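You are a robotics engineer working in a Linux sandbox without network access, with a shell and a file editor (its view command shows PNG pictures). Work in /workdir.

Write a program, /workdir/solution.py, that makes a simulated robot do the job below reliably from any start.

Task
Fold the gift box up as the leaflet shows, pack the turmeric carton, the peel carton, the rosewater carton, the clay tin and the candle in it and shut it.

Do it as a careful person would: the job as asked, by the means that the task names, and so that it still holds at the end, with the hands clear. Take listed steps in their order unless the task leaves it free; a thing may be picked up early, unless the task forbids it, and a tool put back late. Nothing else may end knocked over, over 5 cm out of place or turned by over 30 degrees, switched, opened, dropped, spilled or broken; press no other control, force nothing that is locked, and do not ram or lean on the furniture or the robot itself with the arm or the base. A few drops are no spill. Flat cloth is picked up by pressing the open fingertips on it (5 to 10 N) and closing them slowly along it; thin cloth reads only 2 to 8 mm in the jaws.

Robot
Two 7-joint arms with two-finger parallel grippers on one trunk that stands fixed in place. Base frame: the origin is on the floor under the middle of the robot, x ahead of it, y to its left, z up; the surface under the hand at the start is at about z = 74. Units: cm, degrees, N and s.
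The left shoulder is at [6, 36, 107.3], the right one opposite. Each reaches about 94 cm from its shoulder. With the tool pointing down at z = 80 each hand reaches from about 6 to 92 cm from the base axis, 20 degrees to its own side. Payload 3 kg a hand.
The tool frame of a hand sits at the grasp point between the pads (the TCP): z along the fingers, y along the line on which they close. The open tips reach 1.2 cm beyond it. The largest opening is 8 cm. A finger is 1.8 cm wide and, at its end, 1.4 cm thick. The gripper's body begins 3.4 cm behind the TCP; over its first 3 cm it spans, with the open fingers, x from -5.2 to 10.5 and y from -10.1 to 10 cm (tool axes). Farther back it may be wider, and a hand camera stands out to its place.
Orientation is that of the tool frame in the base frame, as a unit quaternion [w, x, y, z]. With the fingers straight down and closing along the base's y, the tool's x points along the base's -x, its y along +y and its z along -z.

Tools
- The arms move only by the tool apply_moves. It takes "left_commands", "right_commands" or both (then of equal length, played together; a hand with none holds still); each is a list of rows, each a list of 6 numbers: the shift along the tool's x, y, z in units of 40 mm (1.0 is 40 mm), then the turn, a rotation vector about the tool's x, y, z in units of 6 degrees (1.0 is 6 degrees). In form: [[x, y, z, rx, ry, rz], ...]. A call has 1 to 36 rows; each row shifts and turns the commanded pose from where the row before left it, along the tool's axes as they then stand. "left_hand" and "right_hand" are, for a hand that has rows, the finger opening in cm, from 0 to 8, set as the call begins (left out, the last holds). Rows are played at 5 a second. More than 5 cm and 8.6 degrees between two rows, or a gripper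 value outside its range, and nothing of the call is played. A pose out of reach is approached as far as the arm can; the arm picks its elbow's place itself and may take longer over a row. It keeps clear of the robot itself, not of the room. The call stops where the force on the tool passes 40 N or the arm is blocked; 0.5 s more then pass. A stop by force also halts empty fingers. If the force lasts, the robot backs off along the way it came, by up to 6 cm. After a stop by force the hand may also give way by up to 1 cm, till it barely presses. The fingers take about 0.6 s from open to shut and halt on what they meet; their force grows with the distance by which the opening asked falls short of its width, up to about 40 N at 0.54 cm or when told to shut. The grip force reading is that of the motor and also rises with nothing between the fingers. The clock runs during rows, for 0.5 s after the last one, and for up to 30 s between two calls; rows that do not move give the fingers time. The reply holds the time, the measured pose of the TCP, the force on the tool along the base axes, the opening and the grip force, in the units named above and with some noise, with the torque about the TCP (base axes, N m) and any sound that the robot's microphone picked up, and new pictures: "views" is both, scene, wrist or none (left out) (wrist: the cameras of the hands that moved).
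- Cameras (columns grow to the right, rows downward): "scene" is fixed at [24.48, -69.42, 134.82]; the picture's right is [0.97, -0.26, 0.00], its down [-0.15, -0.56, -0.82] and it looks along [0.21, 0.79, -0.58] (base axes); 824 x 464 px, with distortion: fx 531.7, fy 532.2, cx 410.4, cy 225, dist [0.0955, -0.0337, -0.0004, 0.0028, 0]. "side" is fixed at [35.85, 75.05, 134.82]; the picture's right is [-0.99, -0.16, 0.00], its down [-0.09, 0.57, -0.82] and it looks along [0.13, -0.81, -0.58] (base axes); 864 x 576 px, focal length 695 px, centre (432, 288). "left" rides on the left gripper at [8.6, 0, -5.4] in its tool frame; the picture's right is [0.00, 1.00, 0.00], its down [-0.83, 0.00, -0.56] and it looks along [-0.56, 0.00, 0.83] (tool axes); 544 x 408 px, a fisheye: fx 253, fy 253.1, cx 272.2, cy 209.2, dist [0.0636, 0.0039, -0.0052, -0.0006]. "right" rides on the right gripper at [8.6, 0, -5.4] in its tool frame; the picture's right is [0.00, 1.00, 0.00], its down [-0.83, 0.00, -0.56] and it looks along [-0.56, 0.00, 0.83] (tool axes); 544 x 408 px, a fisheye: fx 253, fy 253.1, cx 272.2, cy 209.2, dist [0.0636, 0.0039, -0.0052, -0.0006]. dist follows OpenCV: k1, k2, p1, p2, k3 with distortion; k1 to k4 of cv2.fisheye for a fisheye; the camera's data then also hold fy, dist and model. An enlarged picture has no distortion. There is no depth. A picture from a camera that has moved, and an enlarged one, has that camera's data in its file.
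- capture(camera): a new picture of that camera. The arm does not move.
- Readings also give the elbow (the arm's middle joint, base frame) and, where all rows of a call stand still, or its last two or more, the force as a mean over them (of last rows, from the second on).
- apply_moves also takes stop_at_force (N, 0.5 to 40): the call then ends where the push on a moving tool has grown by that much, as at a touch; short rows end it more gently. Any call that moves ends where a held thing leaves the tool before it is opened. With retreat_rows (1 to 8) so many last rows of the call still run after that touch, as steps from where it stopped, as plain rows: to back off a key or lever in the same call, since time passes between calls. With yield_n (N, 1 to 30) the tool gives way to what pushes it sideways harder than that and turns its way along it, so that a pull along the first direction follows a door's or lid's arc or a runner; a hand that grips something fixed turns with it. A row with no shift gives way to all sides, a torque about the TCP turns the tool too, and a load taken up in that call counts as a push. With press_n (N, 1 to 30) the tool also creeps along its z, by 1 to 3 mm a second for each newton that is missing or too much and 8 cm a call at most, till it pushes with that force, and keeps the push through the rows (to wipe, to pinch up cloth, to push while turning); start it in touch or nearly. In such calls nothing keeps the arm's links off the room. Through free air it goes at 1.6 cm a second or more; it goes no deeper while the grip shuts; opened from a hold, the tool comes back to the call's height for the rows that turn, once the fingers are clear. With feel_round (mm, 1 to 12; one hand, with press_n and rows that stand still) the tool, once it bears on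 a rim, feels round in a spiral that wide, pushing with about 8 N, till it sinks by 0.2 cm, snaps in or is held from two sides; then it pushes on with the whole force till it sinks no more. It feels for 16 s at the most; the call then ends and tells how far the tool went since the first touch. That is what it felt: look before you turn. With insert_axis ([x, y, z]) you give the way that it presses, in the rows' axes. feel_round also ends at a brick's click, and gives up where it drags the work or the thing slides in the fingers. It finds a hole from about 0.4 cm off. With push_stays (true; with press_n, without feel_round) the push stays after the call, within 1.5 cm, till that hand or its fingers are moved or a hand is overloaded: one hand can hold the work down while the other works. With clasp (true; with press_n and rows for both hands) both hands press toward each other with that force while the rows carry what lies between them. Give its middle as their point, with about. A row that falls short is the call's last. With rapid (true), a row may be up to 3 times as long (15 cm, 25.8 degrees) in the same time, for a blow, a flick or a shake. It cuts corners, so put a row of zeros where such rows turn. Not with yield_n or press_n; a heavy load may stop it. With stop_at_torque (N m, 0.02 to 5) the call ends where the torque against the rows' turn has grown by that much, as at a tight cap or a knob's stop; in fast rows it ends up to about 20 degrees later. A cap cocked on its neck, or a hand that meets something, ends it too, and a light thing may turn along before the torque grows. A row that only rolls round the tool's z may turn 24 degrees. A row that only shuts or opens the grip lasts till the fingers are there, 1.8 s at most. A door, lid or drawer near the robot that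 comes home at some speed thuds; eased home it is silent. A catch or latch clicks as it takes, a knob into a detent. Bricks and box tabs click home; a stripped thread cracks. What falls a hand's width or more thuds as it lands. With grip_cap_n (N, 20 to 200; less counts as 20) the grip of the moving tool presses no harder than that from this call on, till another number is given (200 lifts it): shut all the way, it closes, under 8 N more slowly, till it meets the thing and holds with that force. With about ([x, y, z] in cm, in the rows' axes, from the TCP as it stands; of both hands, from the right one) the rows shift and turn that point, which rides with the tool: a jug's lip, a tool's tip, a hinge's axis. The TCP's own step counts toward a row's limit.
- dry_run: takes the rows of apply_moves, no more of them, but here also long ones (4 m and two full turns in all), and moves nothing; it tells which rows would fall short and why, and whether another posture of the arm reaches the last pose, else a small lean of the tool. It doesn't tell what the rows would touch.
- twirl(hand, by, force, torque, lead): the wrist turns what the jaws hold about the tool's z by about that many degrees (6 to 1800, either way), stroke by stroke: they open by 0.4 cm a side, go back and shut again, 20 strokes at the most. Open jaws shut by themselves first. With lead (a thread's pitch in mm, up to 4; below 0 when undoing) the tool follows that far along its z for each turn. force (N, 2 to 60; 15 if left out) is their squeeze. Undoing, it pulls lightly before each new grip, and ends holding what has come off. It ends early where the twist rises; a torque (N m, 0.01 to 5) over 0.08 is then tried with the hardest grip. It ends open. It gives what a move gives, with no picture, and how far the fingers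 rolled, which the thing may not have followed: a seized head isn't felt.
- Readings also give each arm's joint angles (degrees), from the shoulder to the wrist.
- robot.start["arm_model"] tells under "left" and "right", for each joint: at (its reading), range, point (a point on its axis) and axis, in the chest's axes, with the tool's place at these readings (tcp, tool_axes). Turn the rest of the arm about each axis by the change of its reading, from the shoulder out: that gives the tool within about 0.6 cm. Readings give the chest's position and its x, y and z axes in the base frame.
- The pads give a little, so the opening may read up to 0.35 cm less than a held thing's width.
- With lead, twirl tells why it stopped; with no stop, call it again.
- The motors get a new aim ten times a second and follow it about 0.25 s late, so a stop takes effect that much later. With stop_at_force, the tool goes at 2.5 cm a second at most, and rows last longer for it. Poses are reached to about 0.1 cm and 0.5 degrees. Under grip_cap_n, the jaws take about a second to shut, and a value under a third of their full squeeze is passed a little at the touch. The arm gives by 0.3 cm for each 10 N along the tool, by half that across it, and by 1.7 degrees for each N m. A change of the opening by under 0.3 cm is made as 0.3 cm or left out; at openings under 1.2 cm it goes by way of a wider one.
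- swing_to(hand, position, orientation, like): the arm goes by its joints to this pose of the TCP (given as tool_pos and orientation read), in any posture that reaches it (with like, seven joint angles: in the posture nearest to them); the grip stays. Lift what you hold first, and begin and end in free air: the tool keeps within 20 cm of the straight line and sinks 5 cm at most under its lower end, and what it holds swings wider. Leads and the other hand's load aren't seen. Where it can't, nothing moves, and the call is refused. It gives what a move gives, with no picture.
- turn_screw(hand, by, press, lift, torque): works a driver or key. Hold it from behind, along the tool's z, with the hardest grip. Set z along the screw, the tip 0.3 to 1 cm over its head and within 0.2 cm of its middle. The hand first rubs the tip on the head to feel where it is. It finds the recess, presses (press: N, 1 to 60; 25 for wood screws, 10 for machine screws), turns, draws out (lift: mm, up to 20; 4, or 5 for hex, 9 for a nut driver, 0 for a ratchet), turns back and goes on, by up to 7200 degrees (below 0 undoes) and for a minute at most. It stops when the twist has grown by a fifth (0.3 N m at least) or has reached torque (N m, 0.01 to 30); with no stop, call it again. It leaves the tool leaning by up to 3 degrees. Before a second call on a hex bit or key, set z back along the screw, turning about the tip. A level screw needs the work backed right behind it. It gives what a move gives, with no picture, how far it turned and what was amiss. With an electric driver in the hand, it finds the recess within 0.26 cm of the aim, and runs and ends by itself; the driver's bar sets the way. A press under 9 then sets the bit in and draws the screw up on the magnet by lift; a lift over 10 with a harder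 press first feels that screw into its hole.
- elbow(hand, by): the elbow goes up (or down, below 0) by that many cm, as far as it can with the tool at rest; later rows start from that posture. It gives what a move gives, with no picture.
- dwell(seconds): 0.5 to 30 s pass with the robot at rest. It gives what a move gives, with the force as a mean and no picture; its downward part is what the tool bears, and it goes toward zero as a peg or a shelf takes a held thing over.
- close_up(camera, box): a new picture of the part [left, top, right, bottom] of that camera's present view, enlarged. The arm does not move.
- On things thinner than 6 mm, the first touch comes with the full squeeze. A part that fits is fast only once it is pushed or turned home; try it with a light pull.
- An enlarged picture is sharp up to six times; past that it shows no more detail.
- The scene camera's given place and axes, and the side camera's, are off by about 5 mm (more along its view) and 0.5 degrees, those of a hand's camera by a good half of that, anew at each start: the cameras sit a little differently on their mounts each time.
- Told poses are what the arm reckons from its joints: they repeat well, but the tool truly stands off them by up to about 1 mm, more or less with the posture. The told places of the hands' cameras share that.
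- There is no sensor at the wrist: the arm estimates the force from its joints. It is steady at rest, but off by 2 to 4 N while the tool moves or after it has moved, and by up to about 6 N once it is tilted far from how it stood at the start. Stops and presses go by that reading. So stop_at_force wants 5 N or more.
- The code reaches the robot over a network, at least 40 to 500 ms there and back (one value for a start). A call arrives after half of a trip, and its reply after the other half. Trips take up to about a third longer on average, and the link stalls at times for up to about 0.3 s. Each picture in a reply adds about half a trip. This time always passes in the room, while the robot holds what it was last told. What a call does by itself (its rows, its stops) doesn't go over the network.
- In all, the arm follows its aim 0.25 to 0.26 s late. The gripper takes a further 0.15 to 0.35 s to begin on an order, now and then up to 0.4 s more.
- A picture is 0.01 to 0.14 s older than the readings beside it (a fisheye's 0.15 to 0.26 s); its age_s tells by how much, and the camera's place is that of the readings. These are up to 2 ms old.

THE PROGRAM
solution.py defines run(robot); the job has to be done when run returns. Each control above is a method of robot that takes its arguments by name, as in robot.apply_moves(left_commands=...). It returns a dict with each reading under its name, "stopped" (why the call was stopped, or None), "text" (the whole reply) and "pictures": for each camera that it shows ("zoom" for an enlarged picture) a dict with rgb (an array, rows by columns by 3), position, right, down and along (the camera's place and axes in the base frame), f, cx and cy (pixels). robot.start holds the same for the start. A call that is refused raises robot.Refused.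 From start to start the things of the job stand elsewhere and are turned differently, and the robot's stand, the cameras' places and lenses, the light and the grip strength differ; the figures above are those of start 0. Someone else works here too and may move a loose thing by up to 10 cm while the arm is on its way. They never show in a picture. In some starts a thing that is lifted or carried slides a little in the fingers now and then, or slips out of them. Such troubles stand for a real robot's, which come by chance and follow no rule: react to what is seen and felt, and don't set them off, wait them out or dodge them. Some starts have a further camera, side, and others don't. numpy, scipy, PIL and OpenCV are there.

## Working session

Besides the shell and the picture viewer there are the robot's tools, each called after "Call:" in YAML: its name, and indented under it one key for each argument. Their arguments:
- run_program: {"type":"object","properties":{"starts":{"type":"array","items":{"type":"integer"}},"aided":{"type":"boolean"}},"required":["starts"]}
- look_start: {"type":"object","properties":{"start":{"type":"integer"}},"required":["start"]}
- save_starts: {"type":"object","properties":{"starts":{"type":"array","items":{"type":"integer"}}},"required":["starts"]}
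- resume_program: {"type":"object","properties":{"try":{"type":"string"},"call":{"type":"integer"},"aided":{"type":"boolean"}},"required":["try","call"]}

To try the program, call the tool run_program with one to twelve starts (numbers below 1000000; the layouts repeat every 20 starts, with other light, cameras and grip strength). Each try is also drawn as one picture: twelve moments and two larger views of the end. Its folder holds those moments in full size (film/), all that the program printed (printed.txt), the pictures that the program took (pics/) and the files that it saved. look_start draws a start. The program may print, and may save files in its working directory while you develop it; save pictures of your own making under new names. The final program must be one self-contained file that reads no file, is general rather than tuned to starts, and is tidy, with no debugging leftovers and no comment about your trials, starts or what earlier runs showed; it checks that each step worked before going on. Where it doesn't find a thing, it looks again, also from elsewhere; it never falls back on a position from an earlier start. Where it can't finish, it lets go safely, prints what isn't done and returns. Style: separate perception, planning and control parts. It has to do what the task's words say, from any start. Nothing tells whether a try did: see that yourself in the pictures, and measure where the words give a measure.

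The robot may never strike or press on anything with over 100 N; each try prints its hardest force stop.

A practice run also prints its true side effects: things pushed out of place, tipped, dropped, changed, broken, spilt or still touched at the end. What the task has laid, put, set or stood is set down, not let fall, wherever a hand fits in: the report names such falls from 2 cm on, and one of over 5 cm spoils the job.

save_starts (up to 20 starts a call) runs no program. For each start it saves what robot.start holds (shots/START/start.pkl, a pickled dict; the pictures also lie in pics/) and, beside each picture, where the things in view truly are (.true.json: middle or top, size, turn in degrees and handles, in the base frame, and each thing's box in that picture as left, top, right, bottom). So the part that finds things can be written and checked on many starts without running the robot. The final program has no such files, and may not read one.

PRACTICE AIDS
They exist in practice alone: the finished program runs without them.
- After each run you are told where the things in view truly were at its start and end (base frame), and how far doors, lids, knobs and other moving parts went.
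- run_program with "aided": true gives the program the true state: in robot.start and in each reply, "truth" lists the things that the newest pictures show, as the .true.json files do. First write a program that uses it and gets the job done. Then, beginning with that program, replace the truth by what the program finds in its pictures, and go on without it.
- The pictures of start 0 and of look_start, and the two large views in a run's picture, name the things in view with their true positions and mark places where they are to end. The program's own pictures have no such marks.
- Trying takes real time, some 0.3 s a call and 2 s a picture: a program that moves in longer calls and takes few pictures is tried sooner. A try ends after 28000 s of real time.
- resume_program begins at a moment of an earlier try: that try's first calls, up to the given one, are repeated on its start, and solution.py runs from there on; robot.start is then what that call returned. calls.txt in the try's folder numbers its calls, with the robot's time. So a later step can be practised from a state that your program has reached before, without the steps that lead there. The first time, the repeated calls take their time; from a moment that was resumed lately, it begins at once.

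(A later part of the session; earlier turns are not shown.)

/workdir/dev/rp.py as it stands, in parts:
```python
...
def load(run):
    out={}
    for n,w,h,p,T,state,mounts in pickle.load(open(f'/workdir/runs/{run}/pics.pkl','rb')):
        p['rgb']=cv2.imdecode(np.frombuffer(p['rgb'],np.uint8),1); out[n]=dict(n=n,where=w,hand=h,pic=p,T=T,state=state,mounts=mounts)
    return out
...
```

```bash
cd /workdir && cat dev/harness.py dev/mock2.py dev/kin_in.py dev/cmp.py dv.sh lg build.sh; ls runs | tail -20
```

```text
# ---------------------------------------------------------------- development harness
import pickle as _pk, sys as _sys, base64 as _b64, time as _time, traceback as _tb, zlib as _zl
RESUME=None; STOP_AFTER=99
_SKIP=('move','move_both','reach','persist','run','<lambda>','travel','call','_where','fold','look','slide','views_from','grip','wait','wrapped')
def _where():
    f=_sys._getframe(); out=[]
    while f:
        n=f.f_code.co_name
        if f.f_globals is globals() and n not in _SKIP: out.append(n+(':%d'%f.f_lineno if not out else ''))
        f=f.f_back
    return '<'.join(out[:2])
_AB=lambda n:''.join(w[0] for w in n.replace('gift box ','').replace('lid wing','wing').replace('lid flap','flap').split()) if n not in('gift box lid','lid') else 'lid'
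_f=lambda a,n=1:'('+' '.join(f'{x:.{n}f}' for x in a)+')'
class Spy:
    def __init__(s,robot):
        s.r=robot; s.Refused=robot.Refused; s.start=robot.start; s.n=0; s.T={}; s.seen={}; s.calls=[]; s.pics=[]; s.out=open('log.txt','w'); s.job=None; s.note(robot.start)
    def say(s,*a): print(*a,file=s.out); s.out.flush()
    def note(s,r):
        for t in r.get('truth') or []: s.T[t['name']]=t
    def box(s):
        b=s.T.get('gift box')
        return Frame(*b['centre'][:2],b['yaw']+90) if b else (s.job.eyes.box if s.job.eyes.state else BASE)
    def changes(s):
        out=''
        for n,t in s.T.items():
            if 'now' in t: v=(t['now'],); tol=.9
            elif 'centre' in t and 'yaw' in t: v=(*t['centre'],t['yaw']/5,t['tilt']/5); tol=.15
            else: continue
            o=s.seen.get(n)
            if o is None or max(abs(a-b) for a,b in zip(v,o))>tol:
                s.seen[n]=v
                if o is not None or len(v)==1 and abs(v[0])>1:
                    out+=f' {_AB(n)}={v[0]:.0f}' if len(v)==1 else f" {n.split()[0 if n!='gift box' else 1]}{_f(v[:3])}y{wrap(t['yaw']+(90 if n=='gift box' else 0)):.0f}t{t['tilt']}"
        return out
    def __getattr__(s,name):
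        def call(**k):
            w=_where(); r=getattr(s.r,name)(**k); s.n+=1; s.note(r)
            s.calls.append((s.n,name,w,k,{a:b for a,b in r.items() if a!='pictures'}))
            if name=='capture':
                p=dict(r['pictures'][k['camera']]); p['rgb']=cv2.imencode('.png',p['rgb'])[1].tobytes()
                s.pics.append((s.n,w,k['camera'],p,dict(s.T),dict(s.job.eyes.state or {}),{h:m.copy() for h,m in s.job.eyes.fitter.mounts.items()}))
                c=s.changes()
                if c: s.say(f'[{s.n}] capture |{c}')
                return r
            B=s.box(); line=f"[{s.n} {r['time_s']:.0f}s] {w}"
            for side,h in HAND.items():
                if h+'_commands' in k or k.get('hand')==h or name=='dwell':
                    p=np.array(r[h+'_tool_pos']); q=r[h+'_orientation']; R=Rotation.from_quat([*q[1:],q[0]]).as_matrix()
                    line+=f" {h[0].upper()} t{_f(B.local(p+R[:,2]*1.2),2)} e{_f((p-s.job.arms.aim[side][0])@B.R,2)} F{_f(np.array(r[h+'_wrist_force'])@B.R,0)} o{r[h+'_opening']}"
            snd=[l for l in r['text'].split('\n') if l.strip() and not l.startswith(('time_s','left_','right_','chest','left joints','right joints','pictures','truth'))]
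            s.say(line,'|'+s.changes(),*snd)
            return r
        return call
def _spy_on(cls,name,after):
    old=getattr(cls,name)
    def wrapped(self,*a,**k):
        t=_time.process_time()
        try: r=old(self,*a,**k)
        except Failed as e: SPY.say('   FAILED in',name,e); raise
        after(self,r,_time.process_time()-t,*a,**k); return r
    setattr(cls,name,wrapped)
def _state(eyes,r,t,views,*a,**k):
    if not eyes.state: return SPY.say('   SEE nothing')
    B=SPY.box(); T={_AB(n):x['now'] for n,x in SPY.T.items() if 'now' in x}
    SPY.say(f"   SEE {t:.1f}s box{_f((eyes.box.x,eyes.box.y,eyes.box.heading))} err{_f(B.local(eyes.box.origin)[:2],2)}{wrap(eyes.box.heading-B.heading):.1f} misfit {eyes.blank.misfit(views,eyes.state):.4f}",
        *[f'{_AB(n)}={eyes.state[n]:.0f}/{T.get(_AB(n),np.nan):.0f}' for n in Blank.CREASES if abs(eyes.state[n])>2 or abs(T.get(_AB(n),0))>2])
def _thing(eyes,r,t,views,thing):
    x=SPY.T.get(thing.name); p=eyes.things.get(thing)
    SPY.say('   THING',thing.name,r,*([_f((p.x,p.y,p.heading))] if r else []),*([f"err{_f(p.origin[:2]-x['centre'][:2],2)}{wrap(p.heading-x['yaw'],180):.0f}"] if r and x else []))
_spy_on(Eyes,'follow_box',_state); _spy_on(Eyes,'find_blank',_state); _spy_on(Eyes,'find_thing',_thing)
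_spy_on(Eyes,'box_stayed',lambda e,r,t,v:SPY.say(f'   STAYED {r} {t:.1f}s misfit {e.blank.misfit([v],e.state):.4f}'))
_letgo=Job.let_go
def _lg(self):
    SPY.say('   LETGO',repr(_sys.exc_info()[1])); print(f'  [{SPY.n}] let go:',_sys.exc_info()[1]); _letgo(self)
Job.let_go=_lg
_steps=Job.steps; CKPT={}
def _pack(job):
    e=job.eyes
    return dict(n=SPY.n,state=e.state and dict(e.state),things={t.name:(p.x,p.y,p.heading,p.origin[2]) for t,p in e.things.items()},mounts={h:m.tolist() for h,m in e.fitter.mounts.items()},bare=e.bare.tolist(),stand=e.stand.tolist(),
                packed=[t.name for t in job.packed],aim={s:(p.tolist(),R.tolist()) for s,(p,R) in job.arms.aim.items()},T=SPY.T.copy())
def _unpack(job,c):
    e=job.eyes; by={t.name:t for t in THINGS}; SPY.n=c['n']; SPY.T={**c['T'],**SPY.T}
    e.state=c['state']; e.things={by[n]:Frame(*p) for n,p in c['things'].items()}; e.fitter.mounts={h:np.array(m) for h,m in c['mounts'].items()}
    e.bare=np.array(c['bare']); e.stand=np.array(c['stand']).reshape(-1,3); job.packed=[by[n] for n in c['packed']]; job.arms.aim={s:(np.array(p),np.array(R)) for s,(p,R) in c['aim'].items()}
def _dev_steps(job):
    SPY.job=job; steps=_steps(job); first=0
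    if RESUME: first,c=_pk.loads(_zl.decompress(_b64.b64decode(RESUME))); _unpack(job,c)
    def wrap_step(k,what,f):
        def wrapped():
            CKPT[k]=_pack(job); SPY.say(f'== {k} {what} (after call {SPY.n})'); f()
        return what,wrapped
    return [wrap_step(k,*st) for k,st in enumerate(steps) if first<=k<=STOP_AFTER]
Job.steps=_dev_steps
_run=run
def run(robot):
    global SPY
    SPY=Spy(robot)
    try: _run(SPY)
    except Exception: print(_tb.format_exc()[-900:])
    finally:
        CKPT[max(CKPT)+1]=_pack(SPY.job)
        print('calls',SPY.n,'time',SPY.calls[-1][4].get('time_s'))
        _pk.dump(CKPT,open('ckpt.pkl','wb')); _pk.dump(SPY.calls,open('calls.pkl','wb')); _pk.dump(SPY.pics,open('pics.pkl','wb'))
"""kinematic stand-in for the clean program: python3 dev/mock2.py START..."""
import sys, pickle, json, glob, math, numpy as np
sys.path.insert(0,'/workdir/dev')
import kin_in as K
from scipy.spatial.transform import Rotation as Rot
L={}; exec(open('/workdir/dev/lib.py').read(),L)
G={}; exec(''.join(open(f'/workdir/src/{n}.py').read() for n in('a_head','b_see','c_plan','d_arms','e_job')),G)
np.set_printoptions(precision=1,suppress=True,linewidth=200)
Frame=G['Frame']
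def where():
    f=sys._getframe(); out=[]
    while f:
        if f.f_code.co_filename=='<string>' and f.f_code.co_name not in('move','move_both','reach','persist','run','<lambda>','travel'): out.append(f.f_code.co_name+(':%d'%f.f_lineno if not out else ''))
        f=f.f_back
    return '<'.join(out[:3])
class Mock:
    class Refused(Exception): pass
    def __init__(s,n):
        s.start=pickle.load(open(f'/workdir/shots/{n}/start.pkl','rb')); s.t=0; s.n=0; s.caps=0
        s.j={h:np.array(s.start[h+'_joint angles']) for h in('left','right')}; s.c={}
        for h in s.j:
            q=s.start[h+'_orientation']; s.c[h]=(np.array(s.start[h+'_tool_pos'],float),Rot.from_quat([q[1],q[2],q[3],q[0]]).as_matrix())
        s.op={'left':8,'right':8}; s.held=None; s.said=set()
        s.T={t['name']:t for f in glob.glob(f'/workdir/shots/{n}/pics/*.true.json') for t in json.load(open(f))['things']}
    def say(s,kind,*a):
        w=where()
        if (kind,w) not in s.said: s.said.add((kind,w)); print('   ',kind,w,*a)
    def reply(s):
        r={'time_s':s.t,'stopped':None,'text':'','pictures':s.start['pictures']}
        for h in s.j:
            x,y,z,w=Rot.from_matrix(s.c[h][1]).as_quat()
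            r.update({h+'_tool_pos':list(s.c[h][0]),h+'_orientation':[w,x,y,z],h+'_wrist_force':[0,0,0],h+'_opening':s.op[h],h+'_joint angles':list(s.j[h]),h+'_gripper_force':0})
        return r
    def apply_moves(s,**k):
        s.n+=1
        for h in s.j:
            if k.get(h+'_hand') is not None:
                s.op[h]=k[h+'_hand']
                if s.op[h]==0 and 'grip_cap_n' in k: s.op[h]=s.held or .92
        N=len(k.get('left_commands') or k.get('right_commands')); assert 1<=N<=36
        eyes=s.job.eyes
        for i in range(N):
            for h in s.j:
                if not k.get(h+'_commands'): continue
                row=np.array(k[h+'_commands'][i]); p,R=prev=s.c[h]
                if np.linalg.norm(row[:3])*4>5 or np.linalg.norm(row[3:])*6>8.6: s.say('LONGROW',row)
                s.c[h]=(p+R@row[:3]*4,R@Rot.from_rotvec(np.radians(row[3:]*6)).as_matrix())
                s.j[h],e=K.ik(h,s.j[h],*s.c[h])
                if e>.3: s.say('UNREACH',h,round(e,1),s.j[h].round(),s.c[h][0])
                m=np.minimum(s.j[h]-K.LO,K.HI-s.j[h])
                if m.min()<3: s.say('LIMIT',h,s.j[h].round())
                z=L['lowest'](*s.c[h],s.op[h])-74
                if z<-1.5: s.say('THROUGH',h,z)
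                if z<1 and L['lowest'](*prev,s.op[h])-74-z>.85: s.say('FAST',h,z)
                f=sys._getframe(); th=None
                while f and th is None: th=f.f_locals.get('thing') if f.f_code.co_name in('bring',) else None; f=f.f_back
                for t,pl in eyes.things.items():
                    if t!=th:
                        c=G['clearance'](s.c[h],G['hand_boxes'](s.op[h]),G['thing_corners'](t,pl))
                        if c<(.3 if th else .8): s.say('THING',h,t.name,round(c,2))
                if len(eyes.stand):
                    c=G['clearance'](s.c[h],G['hand_boxes'](s.op[h]),eyes.stand)
                    if c<1: s.say('STAND',h,round(c,2))
            if i%2==0 or i==N-1:
                c=K.clearance(s.j['left'],s.j['right'])
                if c[0]<3: s.say('LINK',c)
                g=L['hgap'](s.c['left'],s.op['left'],s.c['right'],s.op['right'])
                if g<.9: s.say('GAP',round(g,1),L['WHO'])
        s.t+=.7+.2*N
        return s.reply()
    def swing_to(s,hand,position,orientation,like):
        s.j[hand],e=K.ik(hand,like,*s.c[hand],it=30); s.n+=1; s.t+=2; return s.reply()
    def dwell(s,seconds): s.t+=seconds; s.n+=1; return s.reply()
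    def capture(s,camera): s.caps+=1; return s.reply()
E=G['Eyes']
def find_blank(s,views):
    b=s.robot.T['gift box']; s.state=G['Blank'].flat_state(Frame(*b['centre'][:2],b['yaw']+90)); return True
def find_thing(s,views,thing):
    if thing not in s.things: t=s.robot.T[thing.name]; s.things[thing]=Frame(*t['centre'][:2],t['yaw'])
    return True
def map_table(s,views):
    x,y=s.GRID[...,0],s.GRID[...,1]
    top=max(28,max(p.y for p in s.things.values())+5)
    s.bare=(x>22.5)&(y<top)&(y>-50)&~((x>71)&(abs(y)<15))
    s.stand=np.array([(71+d,y,74+1.55*d) for d in range(12) for y in range(-15,16)],float)
E.find_blank=find_blank; E.find_thing=find_thing; E.map_table=map_table
E.view=lambda s,side:s.robot.capture(camera='left')
E.box_stayed=lambda s,v:True
E.follow_box=lambda s,views,shapes=({},):s.state.update(shapes[0])
A=G['Arms']; old=A.grip
def grip(s,side,force=200):
    f=sys._getframe(1); s.robot.held={'pick':f.f_locals.get('width'),'take_front_wall':.92}.get(f.f_code.co_name,.3)
    r=old(s,side,force); s.robot.held=None; return r
A.grip=grip
J=G['Job']; oldi=J.__init__
def init(s,robot): oldi(s,robot); robot.job=s
J.__init__=init
olds=J.bring
def sa(s,thing,target,**k):
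    a=s.eyes.things[thing]; olds(s,thing,target,**k)
    if 'lengthwise' in k: print('    aside',thing.name,round(a.x),round(a.y),'->',round(target.x),round(target.y))
J.bring=sa
if __name__=='__main__':
    for n in sys.argv[1:]:
        print('start',n); m=Mock(int(n)); G['run'](m); print('    calls',m.n,'pictures',m.caps,'time',round(m.t))
import numpy as np, math
"""Offline model: Panda FK/IK emulation and sphere clearance."""
from scipy.spatial.transform import Rotation as Rot
DA=[0,0,0,8.25,-8.25,0,8.8]; D=[33.3,0,31.6,0,38.4,0,0]; AL=[0,-90,90,90,-90,90,90]
LO=np.array([-164,-99,-164,6,-164,-33,-209.]); HI=np.array([164,99,164,174,164,179,119.])
def Rz(a):
    c,s=math.cos(a),math.sin(a); T=np.eye(4); T[:2,:2]=[[c,-s],[s,c]]; return T
def Rx(a):
    c,s=math.cos(a),math.sin(a); T=np.eye(4); T[1:3,1:3]=[[c,-s],[s,c]]; return T
def Tr(x,y,z):
    T=np.eye(4); T[:3,3]=x,y,z; return T
PRE=[Rx(math.radians(AL[i]))@Tr(DA[i],0,0)@Tr(0,0,D[i]) for i in range(7)]
def signs(h): m=-1 if h=='left' else 1; return np.array([m,1,m,-1,m,-1,m])
def toq(h,j): return np.radians(signs(h)*np.array(j,float)+[0,0,0,0,0,180,0])
def fk(h,j):
    q=toq(h,j); T=Tr(6,36 if h=='left' else -36,74); F=[]
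    for i in range(7):
        T=T@PRE[i]@Rz(q[i]); F.append(T)
    F.append(T@Tr(0,0,20.7)@Rz(math.pi))
    return F
def jac(h,F):
    p=F[7][:3,3]; s=signs(h)
    return np.array([np.r_[np.cross(F[i][:3,2],p-F[i][:3,3])/100,F[i][:3,2]]*s[i] for i in range(7)]).T
def ik(h,j,p,R,it=12):
    j=np.array(j,float)
    for _ in range(it):
        F=fk(h,j); e=np.r_[(p-F[7][:3,3])/100,Rot.from_matrix(R@F[7][:3,:3].T).as_rotvec()]
        if np.linalg.norm(e)<2e-4: break
        Jm=jac(h,F); dq=Jm.T@np.linalg.solve(Jm@Jm.T+1e-4*np.eye(6),e)
        j=np.clip(j+np.degrees(np.clip(dq,-.2,.2)),LO,HI)
    F=fk(h,j); e=np.linalg.norm(p-F[7][:3,3])+10*Rot.from_matrix(R@F[7][:3,:3].T).magnitude()
    return j,e
def sline(a,b,r,n): return [list(np.array(a)+(np.array(b)-np.array(a))*t)+[r] for t in np.linspace(0,1,n)]
SPH={2:sline((0,0,-12),(0,0,-6),6.2,2)+sline((8.25,2,0),(8.25,6,0),5.6,2),
     3:sline((0,0,2),(0,0,6),5.6,2)+sline((-8.25,7,0),(-8.25,11,0),5.8,2),
     4:sline((0,0,-25),(0,0,-21),5.8,2)+sline((0,4,-19),(0,7.5,-13),3.8,3)+sline((0,8,-11),(0,9,-5),3.2,3)+sline((0,4.5,0),(0,8,0),5.0,2),
     5:[[0,0,1,4.9],[4.4,0,0,4.9],[8.8,-1.2,0,4.6],[8.8,2,0,4.6],[8.8,4.5,0,4.0]],
     6:[[0,0,7.5,4.4],[0,0,9.5,4.0]]}
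HSPH=sline((0,-7.5,-9.3),(0,7.5,-9.3),3.1,7)+sline((0,-8,-5.7),(0,8,-5.7),2.5,7)+sline((3,0,-10),(7.5,0,-6.5),1.0,4)+[[9,0,-5.6,2.0]]
def spheres(h,j,op=0):
    if h=='left':
        a,n=spheres('right',j,op); a[:,1]*=-1; return a,n
    F=fk(h,j); out=[];names=[]
    fing=[[0,s*(op/2+y),z,r] for s in(-1,1) for y,z,r in((.7,.3,1.0),(1.1,-1.2,1.15),(1.6,-2.6,1.2))]
    m=1 if h=='left' else -1
    fing+=[[x,m*y,-12.6,2.5] for x in(-1.5,1.5) for y in(5,7.8)]
    for k,S in list(SPH.items())+[(7,HSPH+fing)]:
        S=np.array(S,float); out.append(np.c_[S[:,:3]@F[k][:3,:3].T+F[k][:3,3],S[:,3]]); names+=[f'L{k+1}.{i}' for i in range(len(S))]
    return np.vstack(out),names
def clearance(jl,jr,ol=0,orr=0):
    a,na=spheres('left',jl,ol); b,nb=spheres('right',jr,orr)
    d=np.linalg.norm(a[:,None,:3]-b[None,:,:3],axis=2)-a[:,3:]-b[:,3]
    H=lambda ns:[n[1] in '78' for n in ns]; d[np.ix_(H(na),H(nb))]+=20
    i,k=np.unravel_index(d.argmin(),d.shape); return round(float(d[i,k]),1),na[i],nb[k]
import sys,pickle,numpy as np
sys.path.insert(0,'dev'); import kin_in as K
from scipy.spatial.transform import Rotation as Rot
np.set_printoptions(precision=0,suppress=True,linewidth=200)
C=[c for c in pickle.load(open(f'runs/{sys.argv[1]}/calls.pkl','rb')) if 'left_joint angles' in c[4]]
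a,b=int(sys.argv[2]),int(sys.argv[3])
for (_,_,_,_,r0),(n,name,w,k,r) in zip(C,C[1:]):
    if not a<=n<=b: continue
    c=K.clearance(r['left_joint angles'],r['right_joint angles'])
    for h in('left','right'):
        if h+'_commands' not in k and k.get('hand')!=h: continue
        j=np.array(r0[h+'_joint angles']); F=K.fk(h,j)[7]; p,R=F[:3,3],F[:3,:3]
        for row in k.get(h+'_commands',[]):
            row=np.array(row); p,R=p+R@row[:3]*4,R@Rot.from_rotvec(np.radians(row[3:]*6)).as_matrix(); j,e=K.ik(h,j,p,R)
        real=np.array(r[h+'_joint angles']); F=K.fk(h,real); e=F[6][:3,3]-F[5][:3,3]; s=1 if h=='left' else -1
        if np.abs(real-r0[h+'_joint angles']).max()>8: print(n,w.split('<')[0][:18],h[0],real,'mock-real',j-real,'W',round(np.degrees(np.arctan2(-s*e[1],e[0]))),c)
#!/bin/bash
# ./dv.sh [TRY FIRST_STEP] [LAST_STEP] [extra.py] -> solution.py with harness
cd /workdir
python3 - "$@" <<'PY'
import sys,pickle,zlib,base64
a=sys.argv[1:]; out=''
ex=[x for x in a if x.endswith('.py')]; a=[x for x in a if x not in ex]
if len(a)>=2:
    c=pickle.load(open(f'runs/{a[0]}/ckpt.pkl','rb'))[int(a[1])]
    out+=f"RESUME={base64.b64encode(zlib.compress(pickle.dumps((int(a[1]),c)))).decode()!r}\n"; print('resume',a[0],'call',c['n']); a=a[2:]
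if a: out+=f'STOP_AFTER={a[0]}\n'
for x in ex: out+=open(x).read()
open('/tmp/opt.py','w').write(out)
PY
./build.sh dev/harness.py /tmp/opt.py
#!/usr/bin/env python3
import sys,re
run,a,b=sys.argv[1],int(sys.argv[2]),int(sys.argv[3]); n=0
for l in open(f'/workdir/runs/{run}/log.txt'):
    m=re.match(r'\[(\d+)',l)
    if m: n=int(m.group(1))
    if a<=n<=b:
        l=re.sub(r'<\w+| stops so far: \d+, the hardest at \d+ N','',l); l=re.sub(r'\(the readings are.*?\)|; the commanded pose.*|the force on the tool ','',l); l=l.replace('-0.00','0').replace('0.00','0').replace('(0.','(.').replace(' 0.',' .').replace('-0.','-.')
        print(l.rstrip()[:230])
#!/bin/bash
# ./build.sh [extra files...]  -> solution.py
cd /workdir; cat src/a_head.py src/b_see.py src/c_plan.py src/d_arms.py src/e_job.py "$@" > solution.py; python3 -m py_compile solution.py
042_start3
043_start3
044_start3
045_start3
046_start3
047_start3
048_start3
049_start3
050_start3
051_start3
052_start0
052_start17
052_start2
052_start7
053_start3
054_start3
055_start3
056_start17
056_start2
056_start3
```

```bash
cd /workdir && python3 - <<'E'
import pickle,glob,collections
seen=collections.OrderedDict()
for f in sorted(glob.glob('runs/05[3-6]*/calls.pkl')):
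    for n,name,w,k,r in pickle.load(open(f,'rb')):
        snd=[l for l in r['text'].split('\n') if l.strip() and not l.startswith(('time_s','left_','right_','chest','left joints','right joints','pictures','truth'))]
        for l in snd:
            import re
            key=re.sub(r'[-\d.]+','#',l)[:70]
            if key not in seen: seen[key]=(f,n,w,l,r['stopped'],list(r.keys()) if len(seen)==0 else '')
for v in seen.values(): print(v)
E
python3 -c "
import pickle
s=pickle.load(open('/workdir/shots/0/start.pkl','rb')); print(s['arm_model']['left'])"
```

```text
('runs/053_start3/calls.pkl', 2, 'view:448<survey', 'taken', None, ['stopped', 'text', 'taken', 'truth'])
('runs/053_start3/calls.pkl', 21, 'set_down:1105<bring', "stopped in row 8 (left hand): the force on the tool changed by as much as was asked; the commanded pose now lies on the row's line, as far along as the tool got", "stopped in row 8 (left hand): the force on the tool changed by as much as was asked; the commanded pose now lies on the row's line, as far along as the tool got", '')
('runs/054_start3/calls.pkl', 71, 'trial:1535<_exp', 'stops so far: 1, the hardest at 40 N', 'stopped in row 4 (right hand): the force on the tool passed its limit at 40 N (the readings are from after the stop); the commanded pose is now the measured one', '')
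('runs/054_start3/calls.pkl', 71, 'trial:1535<_exp', 'stopped in row 4 (right hand): the force on the tool passed its limit at 40 N (the readings are from after the stop); the commanded pose is now the measured one', 'stopped in row 4 (right hand): the force on the tool passed its limit at 40 N (the readings are from after the stop); the commanded pose is now the measured one', '')
('runs/056_start17/calls.pkl', 34, 'set_down:1131<bring', "stopped in row 8 (right hand): the force on the tool changed by as much as was asked; the commanded pose now lies on the row's line, as far along as the tool got", "stopped in row 8 (right hand): the force on the tool changed by as much as was asked; the commanded pose now lies on the row's line, as far along as the tool got", '')
('runs/056_start17/calls.pkl', 41, 'place_blank:1071', 'stopped in row 20 (left hand): the force on the tool passed its limit at 40 N (the readings are from after the stop); the commanded pose is now the measured one', 'stopped in row 20 (left hand): the force on the tool passed its limit at 40 N (the readings are from after the stop); the commanded pose is now the measured one', '')
('runs/056_start17/calls.pkl', 116, 'lift_edge:1170<fold_flap', 'the left forearm leant on something, up to 65 N', 'stopped in row 15 (left hand): the force on the tool passed its limit at 70 N (the readings are from after the stop) (forearm on the other arm); the commanded pose is now the measured one', '')
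('runs/056_start17/calls.pkl', 116, 'lift_edge:1170<fold_flap', 'hardest press of base, trunk or arm so far: 41 N', 'stopped in row 15 (left hand): the force on the tool passed its limit at 70 N (the readings are from after the stop) (forearm on the other arm); the commanded pose is now the measured one', '')
('runs/056_start17/calls.pkl', 126, 'let_go:999<_lg', 'stopped in row 5 (left hand): the arm was blocked (hand on something outside); the commanded pose is now the measured one', 'stopped in row 5 (left hand): the arm was blocked (hand on something outside); the commanded pose is now the measured one', '')
('runs/056_start17/calls.pkl', 178, 'fold_ear:1220<fold_ears', 'right hand out of reach, approached as far as the arm can: row 16 (row 16: the arm would meet the other arm; short by 1.1 cm and 8.0 degrees)', None, '')
('runs/056_start2/calls.pkl', 256, 'lift_edge:1170<fold_flap', 'heard: click, click', None, '')
('runs/056_start2/calls.pkl', 307, 'raise_back_wall:1347<fold_back', 'left hand out of reach, approached as far as the arm can: row 24 (row 24: the arm would meet the other arm; short by 1.7 cm and 6.0 degrees)', None, '')
('runs/056_start3/calls.pkl', 175, 'roll_front_wall:1278<fold_front', 'stopped in row 4 (right hand): the held thing left the tool; the commanded pose is now the measured one', 'stopped in row 4 (right hand): the held thing left the tool; the commanded pose is now the measured one', '')
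{'at': [7.5, -6.93, 6.04, 137.83, 0.96, 49.07, 12.85], 'range': [[-164.0, 164.0], [-99.0, 99.0], [-164.0, 164.0], [6.0, 174.0], [-164.0, 164.0], [-33.0, 179.0], [-209.0, 119.0]], 'point': [[6.0, 36.0, 0.0], [6.0, 36.0, 0.0], [2.22, 36.5, 31.37], [10.18, 34.57, 32.36], [43.7, 26.77, 13.43], [43.7, 26.77, 13.43], [52.28, 24.81, 2.73]], 'axis': [[0.0, 0.0, -1.0], [0.1305, 0.9914, 0.0], [0.1196, -0.0158, -0.9927], [0.2334, 0.9723, 0.0127], [-0.7365, 0.1683, 0.6551], [0.2227, 0.9749, 0.0], [0.0, 0.0, 1.0]], 'slides': [False, False, False, False, False, False, False], 'tcp': [52.28, 24.81, -7.27], 'tool_axes': [[-1.0, 0.0003, 0.0001], [0.0003, 1.0, 0.0], [0.0, 0.0, -1.0]]}
```

```bash
cd /workdir && grep -n "^==" runs/056_start3/log.txt; grep -n "roll_front_wall" runs/056_start3/log.txt | head -3; ./lg 056_start3 150 175 | cut -c1-220
```

```text
1:== 0 find the blank and the things (after call 0)
12:== 1 lay the blank ready (after call 12)
44:== 2 fold the sides up (after call 44)
98:== 3 fold the ears in (after call 99)
154:== 4 roll and lock the front wall (after call 156)
155:[157 411s] roll_front_wall:1255<fold_front L t(4.19 8.44 6.91) e(-0.05 0.04 -0.03) F(-1 -0 -1) o3.98 | stops so far: 1, the hardest at 40 N
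157:[159 412s] roll_front_wall:1257<fold_front L t(4.27 8.29 2.58) e(0.03 0.07 0.04) F(-2 1 -1) o3.98 | stops so far: 1, the hardest at 40 N
158:[160 415s] roll_front_wall:1258<fold_front L t(4.23 8.18 2.58) e(-0.01 0.02 0.03) F(-1 -1 -0) o1.18 | stops so far: 1, the hardest at 40 N
[150 395s] fold_ear:1225 R t(-7.30 -4.11 3.25) e(-.16 .16 .14) F(2 -0 2) o0.57 | rs=77 rfe=86
[151 397s] fold_ear:1226 R t(-7.23 -4.16 3.27) e(-.09 .12 .16) F(4 2 2) o0.29 | rfe=88
[152 398s] fold_ear:1227 R t(-7.26 -3.83 2.79) e(-.11 .16 .14) F(3 3 3) o0.29 | rs=82
[153 401s] fold_ear:1228 R t(-7.29 -3.93 7.22) e(-.14 .06 .07) F(-0 -2 1) o2.49 | rfe=85
[154 405s] look_at_box:984 L t(2.35 15.52 21.85) e(-.02 -.01 .02) F(1 1 -0) o7.98 R t(5.55 -15.76 21.89) e(-.12 .04 .06) F(2 1 1) o7.95 |
   SEE .1s box(39.7 -2.1 -5.3) err(.03 -.08)0.7 misfit 005 ls=88/84 lfe=86/85 lbe=86/85 rs=85/82 rfe=85/85 rbe=88/85
== 4 roll and lock the front wall (after call 156)
[157 411s] roll_front_wall:1255 L t(4.19 8.44 6.91) e(-.05 .04 -.03) F(-1 -0 -1) o3.98 |
   STAYED True .0s misfit 046
[159 412s] roll_front_wall:1257 L t(4.27 8.29 2.58) e(.03 .07 .04) F(-2 1 -1) o3.98 |
[160 415s] roll_front_wall:1258 L t(4.23 8.18 2.58) e(-.01 .02 .03) F(-1 -1 -0) o1.18 |
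[161 417s] roll_front_wall:1259 L t(4.35 8.21 2.60) e(-.02 .02 .05) F(-1 -0 0) o0.28 | box(39.7 -2.1 74.2)y-5t0 ls=89
[162 419s] roll_front_wall:1266 L t(4.62 8.15 2.80) e(.11 -.01 .55) F(-5 2 12) o0.28 | box(39.8 -2.1 74.8)y-5t5 bw=5
[163 425s] roll_front_wall:1267 R t(-20.72 -3.72 2.36) e(-.11 .16 .06) F(1 -0 1) o0.0 |
[164 427s] roll_front_wall:1268 R t(-19.26 -3.67 .85) e(-.14 .11 .05) F(2 1 2) o0.0 |
[165 429s] roll_front_wall:1269 L t(4.26 8.21 2.57) e(.30 -.02 .62) F(3 0 13) o0.28 R t(-18.79 -3.80 1.88) e(-.27 .01 .08) F(-3 -3 -1) o0.0 | box(40.1 -2.2 74.2)y-5t0 fw=8 bw=0 wt=5 iw=5
[166 432s] roll_front_wall:1270 R t(-13.04 -3.73 7.97) e(-.22 .11 .07) F(-2 -1 0) o0.0 | fw=36 wt=40 iw=12
[167 435s] roll_front_wall:1271 R t(-11.49 -3.75 8.36) e(-.19 .11 .04) F(1 -1 2) o4.16 | lfe=87 fw=59 wt=43 iw=10
[168 440s] roll_front_wall:1272 R t(-7.05 -3.77 4.77) e(-.11 .11 .15) F(2 -1 6) o4.19 | lfe=88 rs=89 rfe=89 fw=72 wt=92 iw=12
[169 441s] roll_front_wall:1273 R t(-6.91 -3.78 4.37) e(.02 .10 .50) F(5 -2 14) o4.26 | ls=90 lfe=90 rs=90 rfe=90 fw=74 iw=17
[170 443s] roll_front_wall:1274 R t(-6.73 -3.73 4.36) e(-.27 .14 .35) F(-0 -1 9) o3.23 | lfe=95 rfe=90 fw=79 wt=84 iw=26
[171 446s] release:1288 L t(5.83 8.38 7.14) e(-.28 .19 -.58) F(-2 0 -0) o2.79 | ls=91 lfe=94 wt=87 iw=25
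[172 450s] clear_hand:1076 L t(1.36 29.47 21.20) e(.01 .26 -.62) F(-1 -0 -1) o2.79 | lfe=92 fw=80
[173 451s] clear_hand:1076 L t(1.39 29.20 21.77) e(.03 -.03 -.05) F(-0 1 -1) o2.79 |
[174 454s] roll_front_wall:1277 R t(-6.22 -3.73 2.17) e(-.16 .11 .12) F(3 1 3) o2.98 | box(39.7 -2.2 74.1)y-5t0 ls=90 lfe=90 fw=89 wt=97 iw=49
[175 455s] roll_front_wall:1278 R t(-6.47 -3.75 2.09) e(-.22 .10 1.14) F(1 1 4) o2.27 | box(39.6 -2.3 74.2)y-6t0 iw=59 stopped in row 4 (right hand): the held thing left the tool
   LETGO Failed('a move was stopped (stopped in row 4 (right hand): the held thing left the tool
```

```bash
cd /workdir && grep -n "^==" runs/056_start17/log.txt | tail -3; ./lg 056_start17 192 225 | cut -c1-200; echo; grep -n "^== 4" runs/056_start2/log.txt; ./lg 056_start2 215 236 | cut -c1-200
```

```text
89:== 2 fold the sides up (after call 89)
151:== 3 fold the ears in (after call 152)
207:== 4 roll and lock the front wall (after call 209)
[192 485s] look_at_box:984 L t(2.35 15.53 21.83) e(.06 -.03 0) F(-0 -0 -1) o7.97 | hardest press of base, trunk or arm so far: 41 N
   SEE .5s box(40.6 -1.5 -5.9) err(.03 -.12)0.1 misfit 000 ls=89/85 lfe=89/87 lbe=84/84 rs=86/84 rfe=-16/-16 rbe=88/86
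[195 491s] hold_down:1163 L t(22.09 9.14 2.88) e(.07 -.08 .08) F(-2 1 0) o0.0 | hardest press of base, trunk or arm so far: 41 N
   STAYED True .0s misfit 002
[197 494s] hold_down:1165 L t(22.05 9.24 .45) e(.14 -.07 .75) F(-7 2 15) o0.0 | hardest press of base, trunk or arm so far: 41 N
[198 498s] fold_ear:1220 R t(-11.53 -9.67 6.39) e(-.09 0 .09) F(1 0 -1) o4.98 | hardest press of base, trunk or arm so far: 41 N
[199 500s] fold_ear:1221 R t(-11.47 -9.54 2.66) e(-.03 0 .06) F(-1 -1 1) o4.98 | hardest press of base, trunk or arm so far: 41 N
[200 505s] fold_ear:1223 R t(-3.11 -6.37 2.86) e(.02 .07 0) F(0 0 2) o0.5 | rs=79 rfe=150 hardest press of base, trunk or arm so far: 41 N
[201 510s] fold_ear:1224 L t(22.08 9.24 .45) e(.17 -.08 .75) F(-5 2 14) o0.0 R t(-3.15 -6.28 2.88) e(-.01 .07 .02) F(0 0 1) o0.5 | hardest press of base, trunk or arm so far: 41 N
[202 512s] fold_ear:1225 R t(-7.22 -3.86 3.17) e(-.01 .12 .06) F(1 0 0) o0.5 | rfe=87 hardest press of base, trunk or arm so far: 41 N
[203 515s] fold_ear:1226 R t(-7.21 -3.98 3.20) e(-.01 .10 .09) F(2 1 0) o0.29 | rfe=88 hardest press of base, trunk or arm so far: 41 N
[204 516s] fold_ear:1227 R t(-7.22 -3.59 2.73) e(-.01 .12 .08) F(2 0 2) o0.29 | rs=85 hardest press of base, trunk or arm so far: 41 N
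[205 518s] fold_ear:1228 R t(-7.22 -3.63 7.19) e(-.01 .06 .04) F(3 1 -1) o2.5 | rfe=86 hardest press of base, trunk or arm so far: 41 N
[206 522s] look_at_box:984 L t(2.25 15.63 21.85) e(-.03 -.01 .02) F(0 0 -0) o8.0 R t(5.56 -15.64 21.86) e(0 .04 .03) F(1 -0 1) o8.0 | hardest press of base, trunk or arm so far: 41 N
[207 524s] straighten:939 R t(5.60 -15.67 21.87) e(.03 .02 .04) F(1 -0 0) o8.0 | hardest press of base, trunk or arm so far: 41 N
   SEE .1s box(40.7 -1.5 -5.9) err(0 -.05)0.1 misfit 000 ls=89/85 lfe=88/87 lbe=84/84 rs=88/85 rfe=87/86 rbe=89/86
== 4 roll and lock the front wall (after call 209)
[210 530s] roll_front_wall:1255 L t(4.35 8.17 7.01) e(.07 -.06 .06) F(-1 1 1) o4.0 | hardest press of base, trunk or arm so far: 41 N
   STAYED True .0s misfit 032
[212 531s] roll_front_wall:1257 L t(4.33 8.07 2.62) e(.05 -.09 .07) F(1 -0 0) o4.0 | hardest press of base, trunk or arm so far: 41 N
[213 534s] roll_front_wall:1258 L t(4.32 8.06 2.62) e(.04 -.09 .07) F(1 -0 0) o1.18 | hardest press of base, trunk or arm so far: 41 N
[214 536s] roll_front_wall:1259 L t(4.20 8.25 2.62) e(.04 -.09 .07) F(1 -0 0) o0.29 | box(40.8 -1.7 74.2)y-6t0 ls=89 hardest press of base, trunk or arm so far: 41 N
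[215 538s] roll_front_wall:1266 L t(4.39 8.18 2.86) e(.19 -.13 .61) F(-4 2 12) o0.29 | box(41.0 -1.7 74.7)y-6t5 bw=5 hardest press of base, trunk or arm so far: 41 N
[216 543s] roll_front_wall:1267 R t(-20.71 -3.92 2.23) e(0 .01 -.07) F(1 -1 1) o0.0 | box(41.0 -1.7 74.7)y-6t4 hardest press of base, trunk or arm so far: 41 N
[217 545s] roll_front_wall:1268 R t(-19.19 -3.99 .74) e(.02 -.06 -.06) F(2 0 -1) o0.0 | hardest press of base, trunk or arm so far: 41 N
[218 546s] roll_front_wall:1269 L t(4.26 8.28 2.58) e(.41 -.12 .63) F(1 1 14) o0.29 R t(-18.74 -3.91 1.74) e(-.22 -.06 -.06) F(-4 -3 -0) o0.0 | box(41.1 -1.8 74.2)y-6t0 bw=0 fw=6 wt=5 iw=4 hardest pre
[219 550s] roll_front_wall:1270 R t(-13.06 -3.62 7.89) e(-.08 -.01 -.01) F(1 -1 0) o0.0 | box(41.2 -1.8 74.1)y-5t0 fw=1 wt=-1 iw=-0 hardest press of base, trunk or arm so far: 41 N
[220 553s] roll_front_wall:1271 R t(-11.48 -3.84 8.27) e(-.08 0 -.05) F(0 1 -0) o4.22 | box(41.2 -1.8 74.1)y-6t0 hardest press of base, trunk or arm so far: 41 N
[221 557s] roll_front_wall:1272 R t(-7.15 -3.82 4.56) e(-.10 0 -.06) F(1 1 1) o4.22 | hardest press of base, trunk or arm so far: 41 N
[222 558s] roll_front_wall:1273 R t(-7.13 -3.81 3.82) e(-.08 .01 -.04) F(0 1 -0) o4.22 | hardest press of base, trunk or arm so far: 41 N
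[223 560s] roll_front_wall:1274 R t(-6.67 -3.83 3.93) e(-.10 -.01 -.08) F(-0 -0 -1) o3.04 | hardest press of base, trunk or arm so far: 41 N
[224 563s] release:1288 L t(5.69 8.40 7.20) e(-.33 .04 -.54) F(0 1 -1) o2.78 | ls=86 hardest press of base, trunk or arm so far: 41 N
[225 567s] clear_hand:1076 L t(-.42 28.79 21.18) e(-.21 .07 -.64) F(-1 -1 -2) o2.78 | hardest press of base, trunk or arm so far: 41 N

212:== 4 roll and lock the front wall (after call 217)
[215 579s] straighten:939 R t(5.97 -15.69 21.83) e(.03 .03 0) F(-0 0 1) o8.0 |
   SEE .1s box(40.5 -1.3 -6.9) err(.02 -.02)0.1 misfit 000 ls=86/83 lfe=87/87 lbe=87/86 rs=87/84 rfe=85/85 rbe=87/86
== 4 roll and lock the front wall (after call 217)
[218 586s] roll_front_wall:1255 L t(4.29 8.49 6.95) e(-.02 -.06 .01) F(1 -1 1) o3.98 |
   STAYED True .0s misfit 009
[220 588s] roll_front_wall:1257 L t(4.28 8.23 2.63) e(-.03 -.05 .09) F(0 -1 1) o3.98 |
[221 592s] roll_front_wall:1258 L t(4.32 8.22 2.62) e(.01 -.06 .07) F(0 -0 0) o1.18 |
[222 594s] roll_front_wall:1259 L t(4.41 8.23 2.62) e(.01 -.06 .07) F(0 -0 0) o0.28 | box(40.4 -1.4 74.2)y-7t0 ls=89 lid=0
[223 596s] roll_front_wall:1266 L t(4.56 8.16 2.91) e(.13 -.08 .65) F(-6 1 16) o0.28 | box(40.6 -1.4 74.9)y-7t6 bw=6
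[224 603s] roll_front_wall:1267 R t(-20.64 -3.91 2.20) e(-.04 -.05 -.10) F(-2 0 1) o0.0 | box(40.7 -1.5 74.8)y-7t5
[225 605s] roll_front_wall:1268 R t(-19.06 -3.88 .77) e(.04 -.02 -.03) F(-2 -1 1) o0.0 |
[226 607s] roll_front_wall:1269 L t(4.37 8.24 2.61) e(.28 -.10 .66) F(-1 -1 17) o0.28 R t(-18.47 -3.97 1.84) e(-.16 -.11 .04) F(-4 -3 -0) o0.0 | box(40.7 -1.5 74.2)y-7t0 bw=0 fw=9 wt=6 iw=5
[227 610s] roll_front_wall:1270 R t(-12.95 -3.70 7.87) e(-.08 -.04 -.03) F(-4 -1 -0) o0.0 | box(40.9 -1.5 74.2)y-6t0 fw=53 wt=16 iw=8
[228 614s] roll_front_wall:1271 R t(-11.41 -3.60 8.28) e(-.05 -.02 -.04) F(-2 1 -2) o4.15 | lfe=89 rfe=88 fw=78 wt=13 iw=6
[229 618s] roll_front_wall:1272 R t(-6.94 -3.63 4.75) e(.06 .02 .13) F(-1 -1 8) o4.17 | rs=87 rfe=97 fw=90 wt=78 iw=11
[230 619s] roll_front_wall:1273 R t(-7.00 -3.64 4.06) e(0 .01 .20) F(1 -1 8) o4.2 | rs=90 rfe=93 wt=93 iw=12
[231 621s] roll_front_wall:1274 R t(-6.54 -3.72 4.18) e(-.03 .04 .17) F(-1 1 6) o2.98 | lfe=90 rfe=90 fw=88 wt=95
[232 624s] release:1288 L t(5.98 8.28 7.17) e(-.26 .10 -.60) F(1 0 -1) o2.77 | ls=90 wt=97 iw=10
[233 628s] clear_hand:1076 L t(.12 28.64 21.21) e(-.10 .17 -.61) F(1 -2 -0) o2.77 |
[234 630s] clear_hand:1076 L t(.25 28.52 21.76) e(.03 .05 -.06) F(1 -1 -1) o2.77 |
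[235 632s] roll_front_wall:1277 R t(-6.08 -3.78 2.09) e(.03 -.06 .04) F(1 -0 6) o2.98 | box(40.5 -1.5 74.1)y-6t0 iw=48
[236 634s] roll_front_wall:1278 R t(-6.33 -3.74 1.32) e(-.04 .07 .37) F(0 -2 13) o2.4 | box(40.4 -1.5 74.1)y-7t0 iw=61
```

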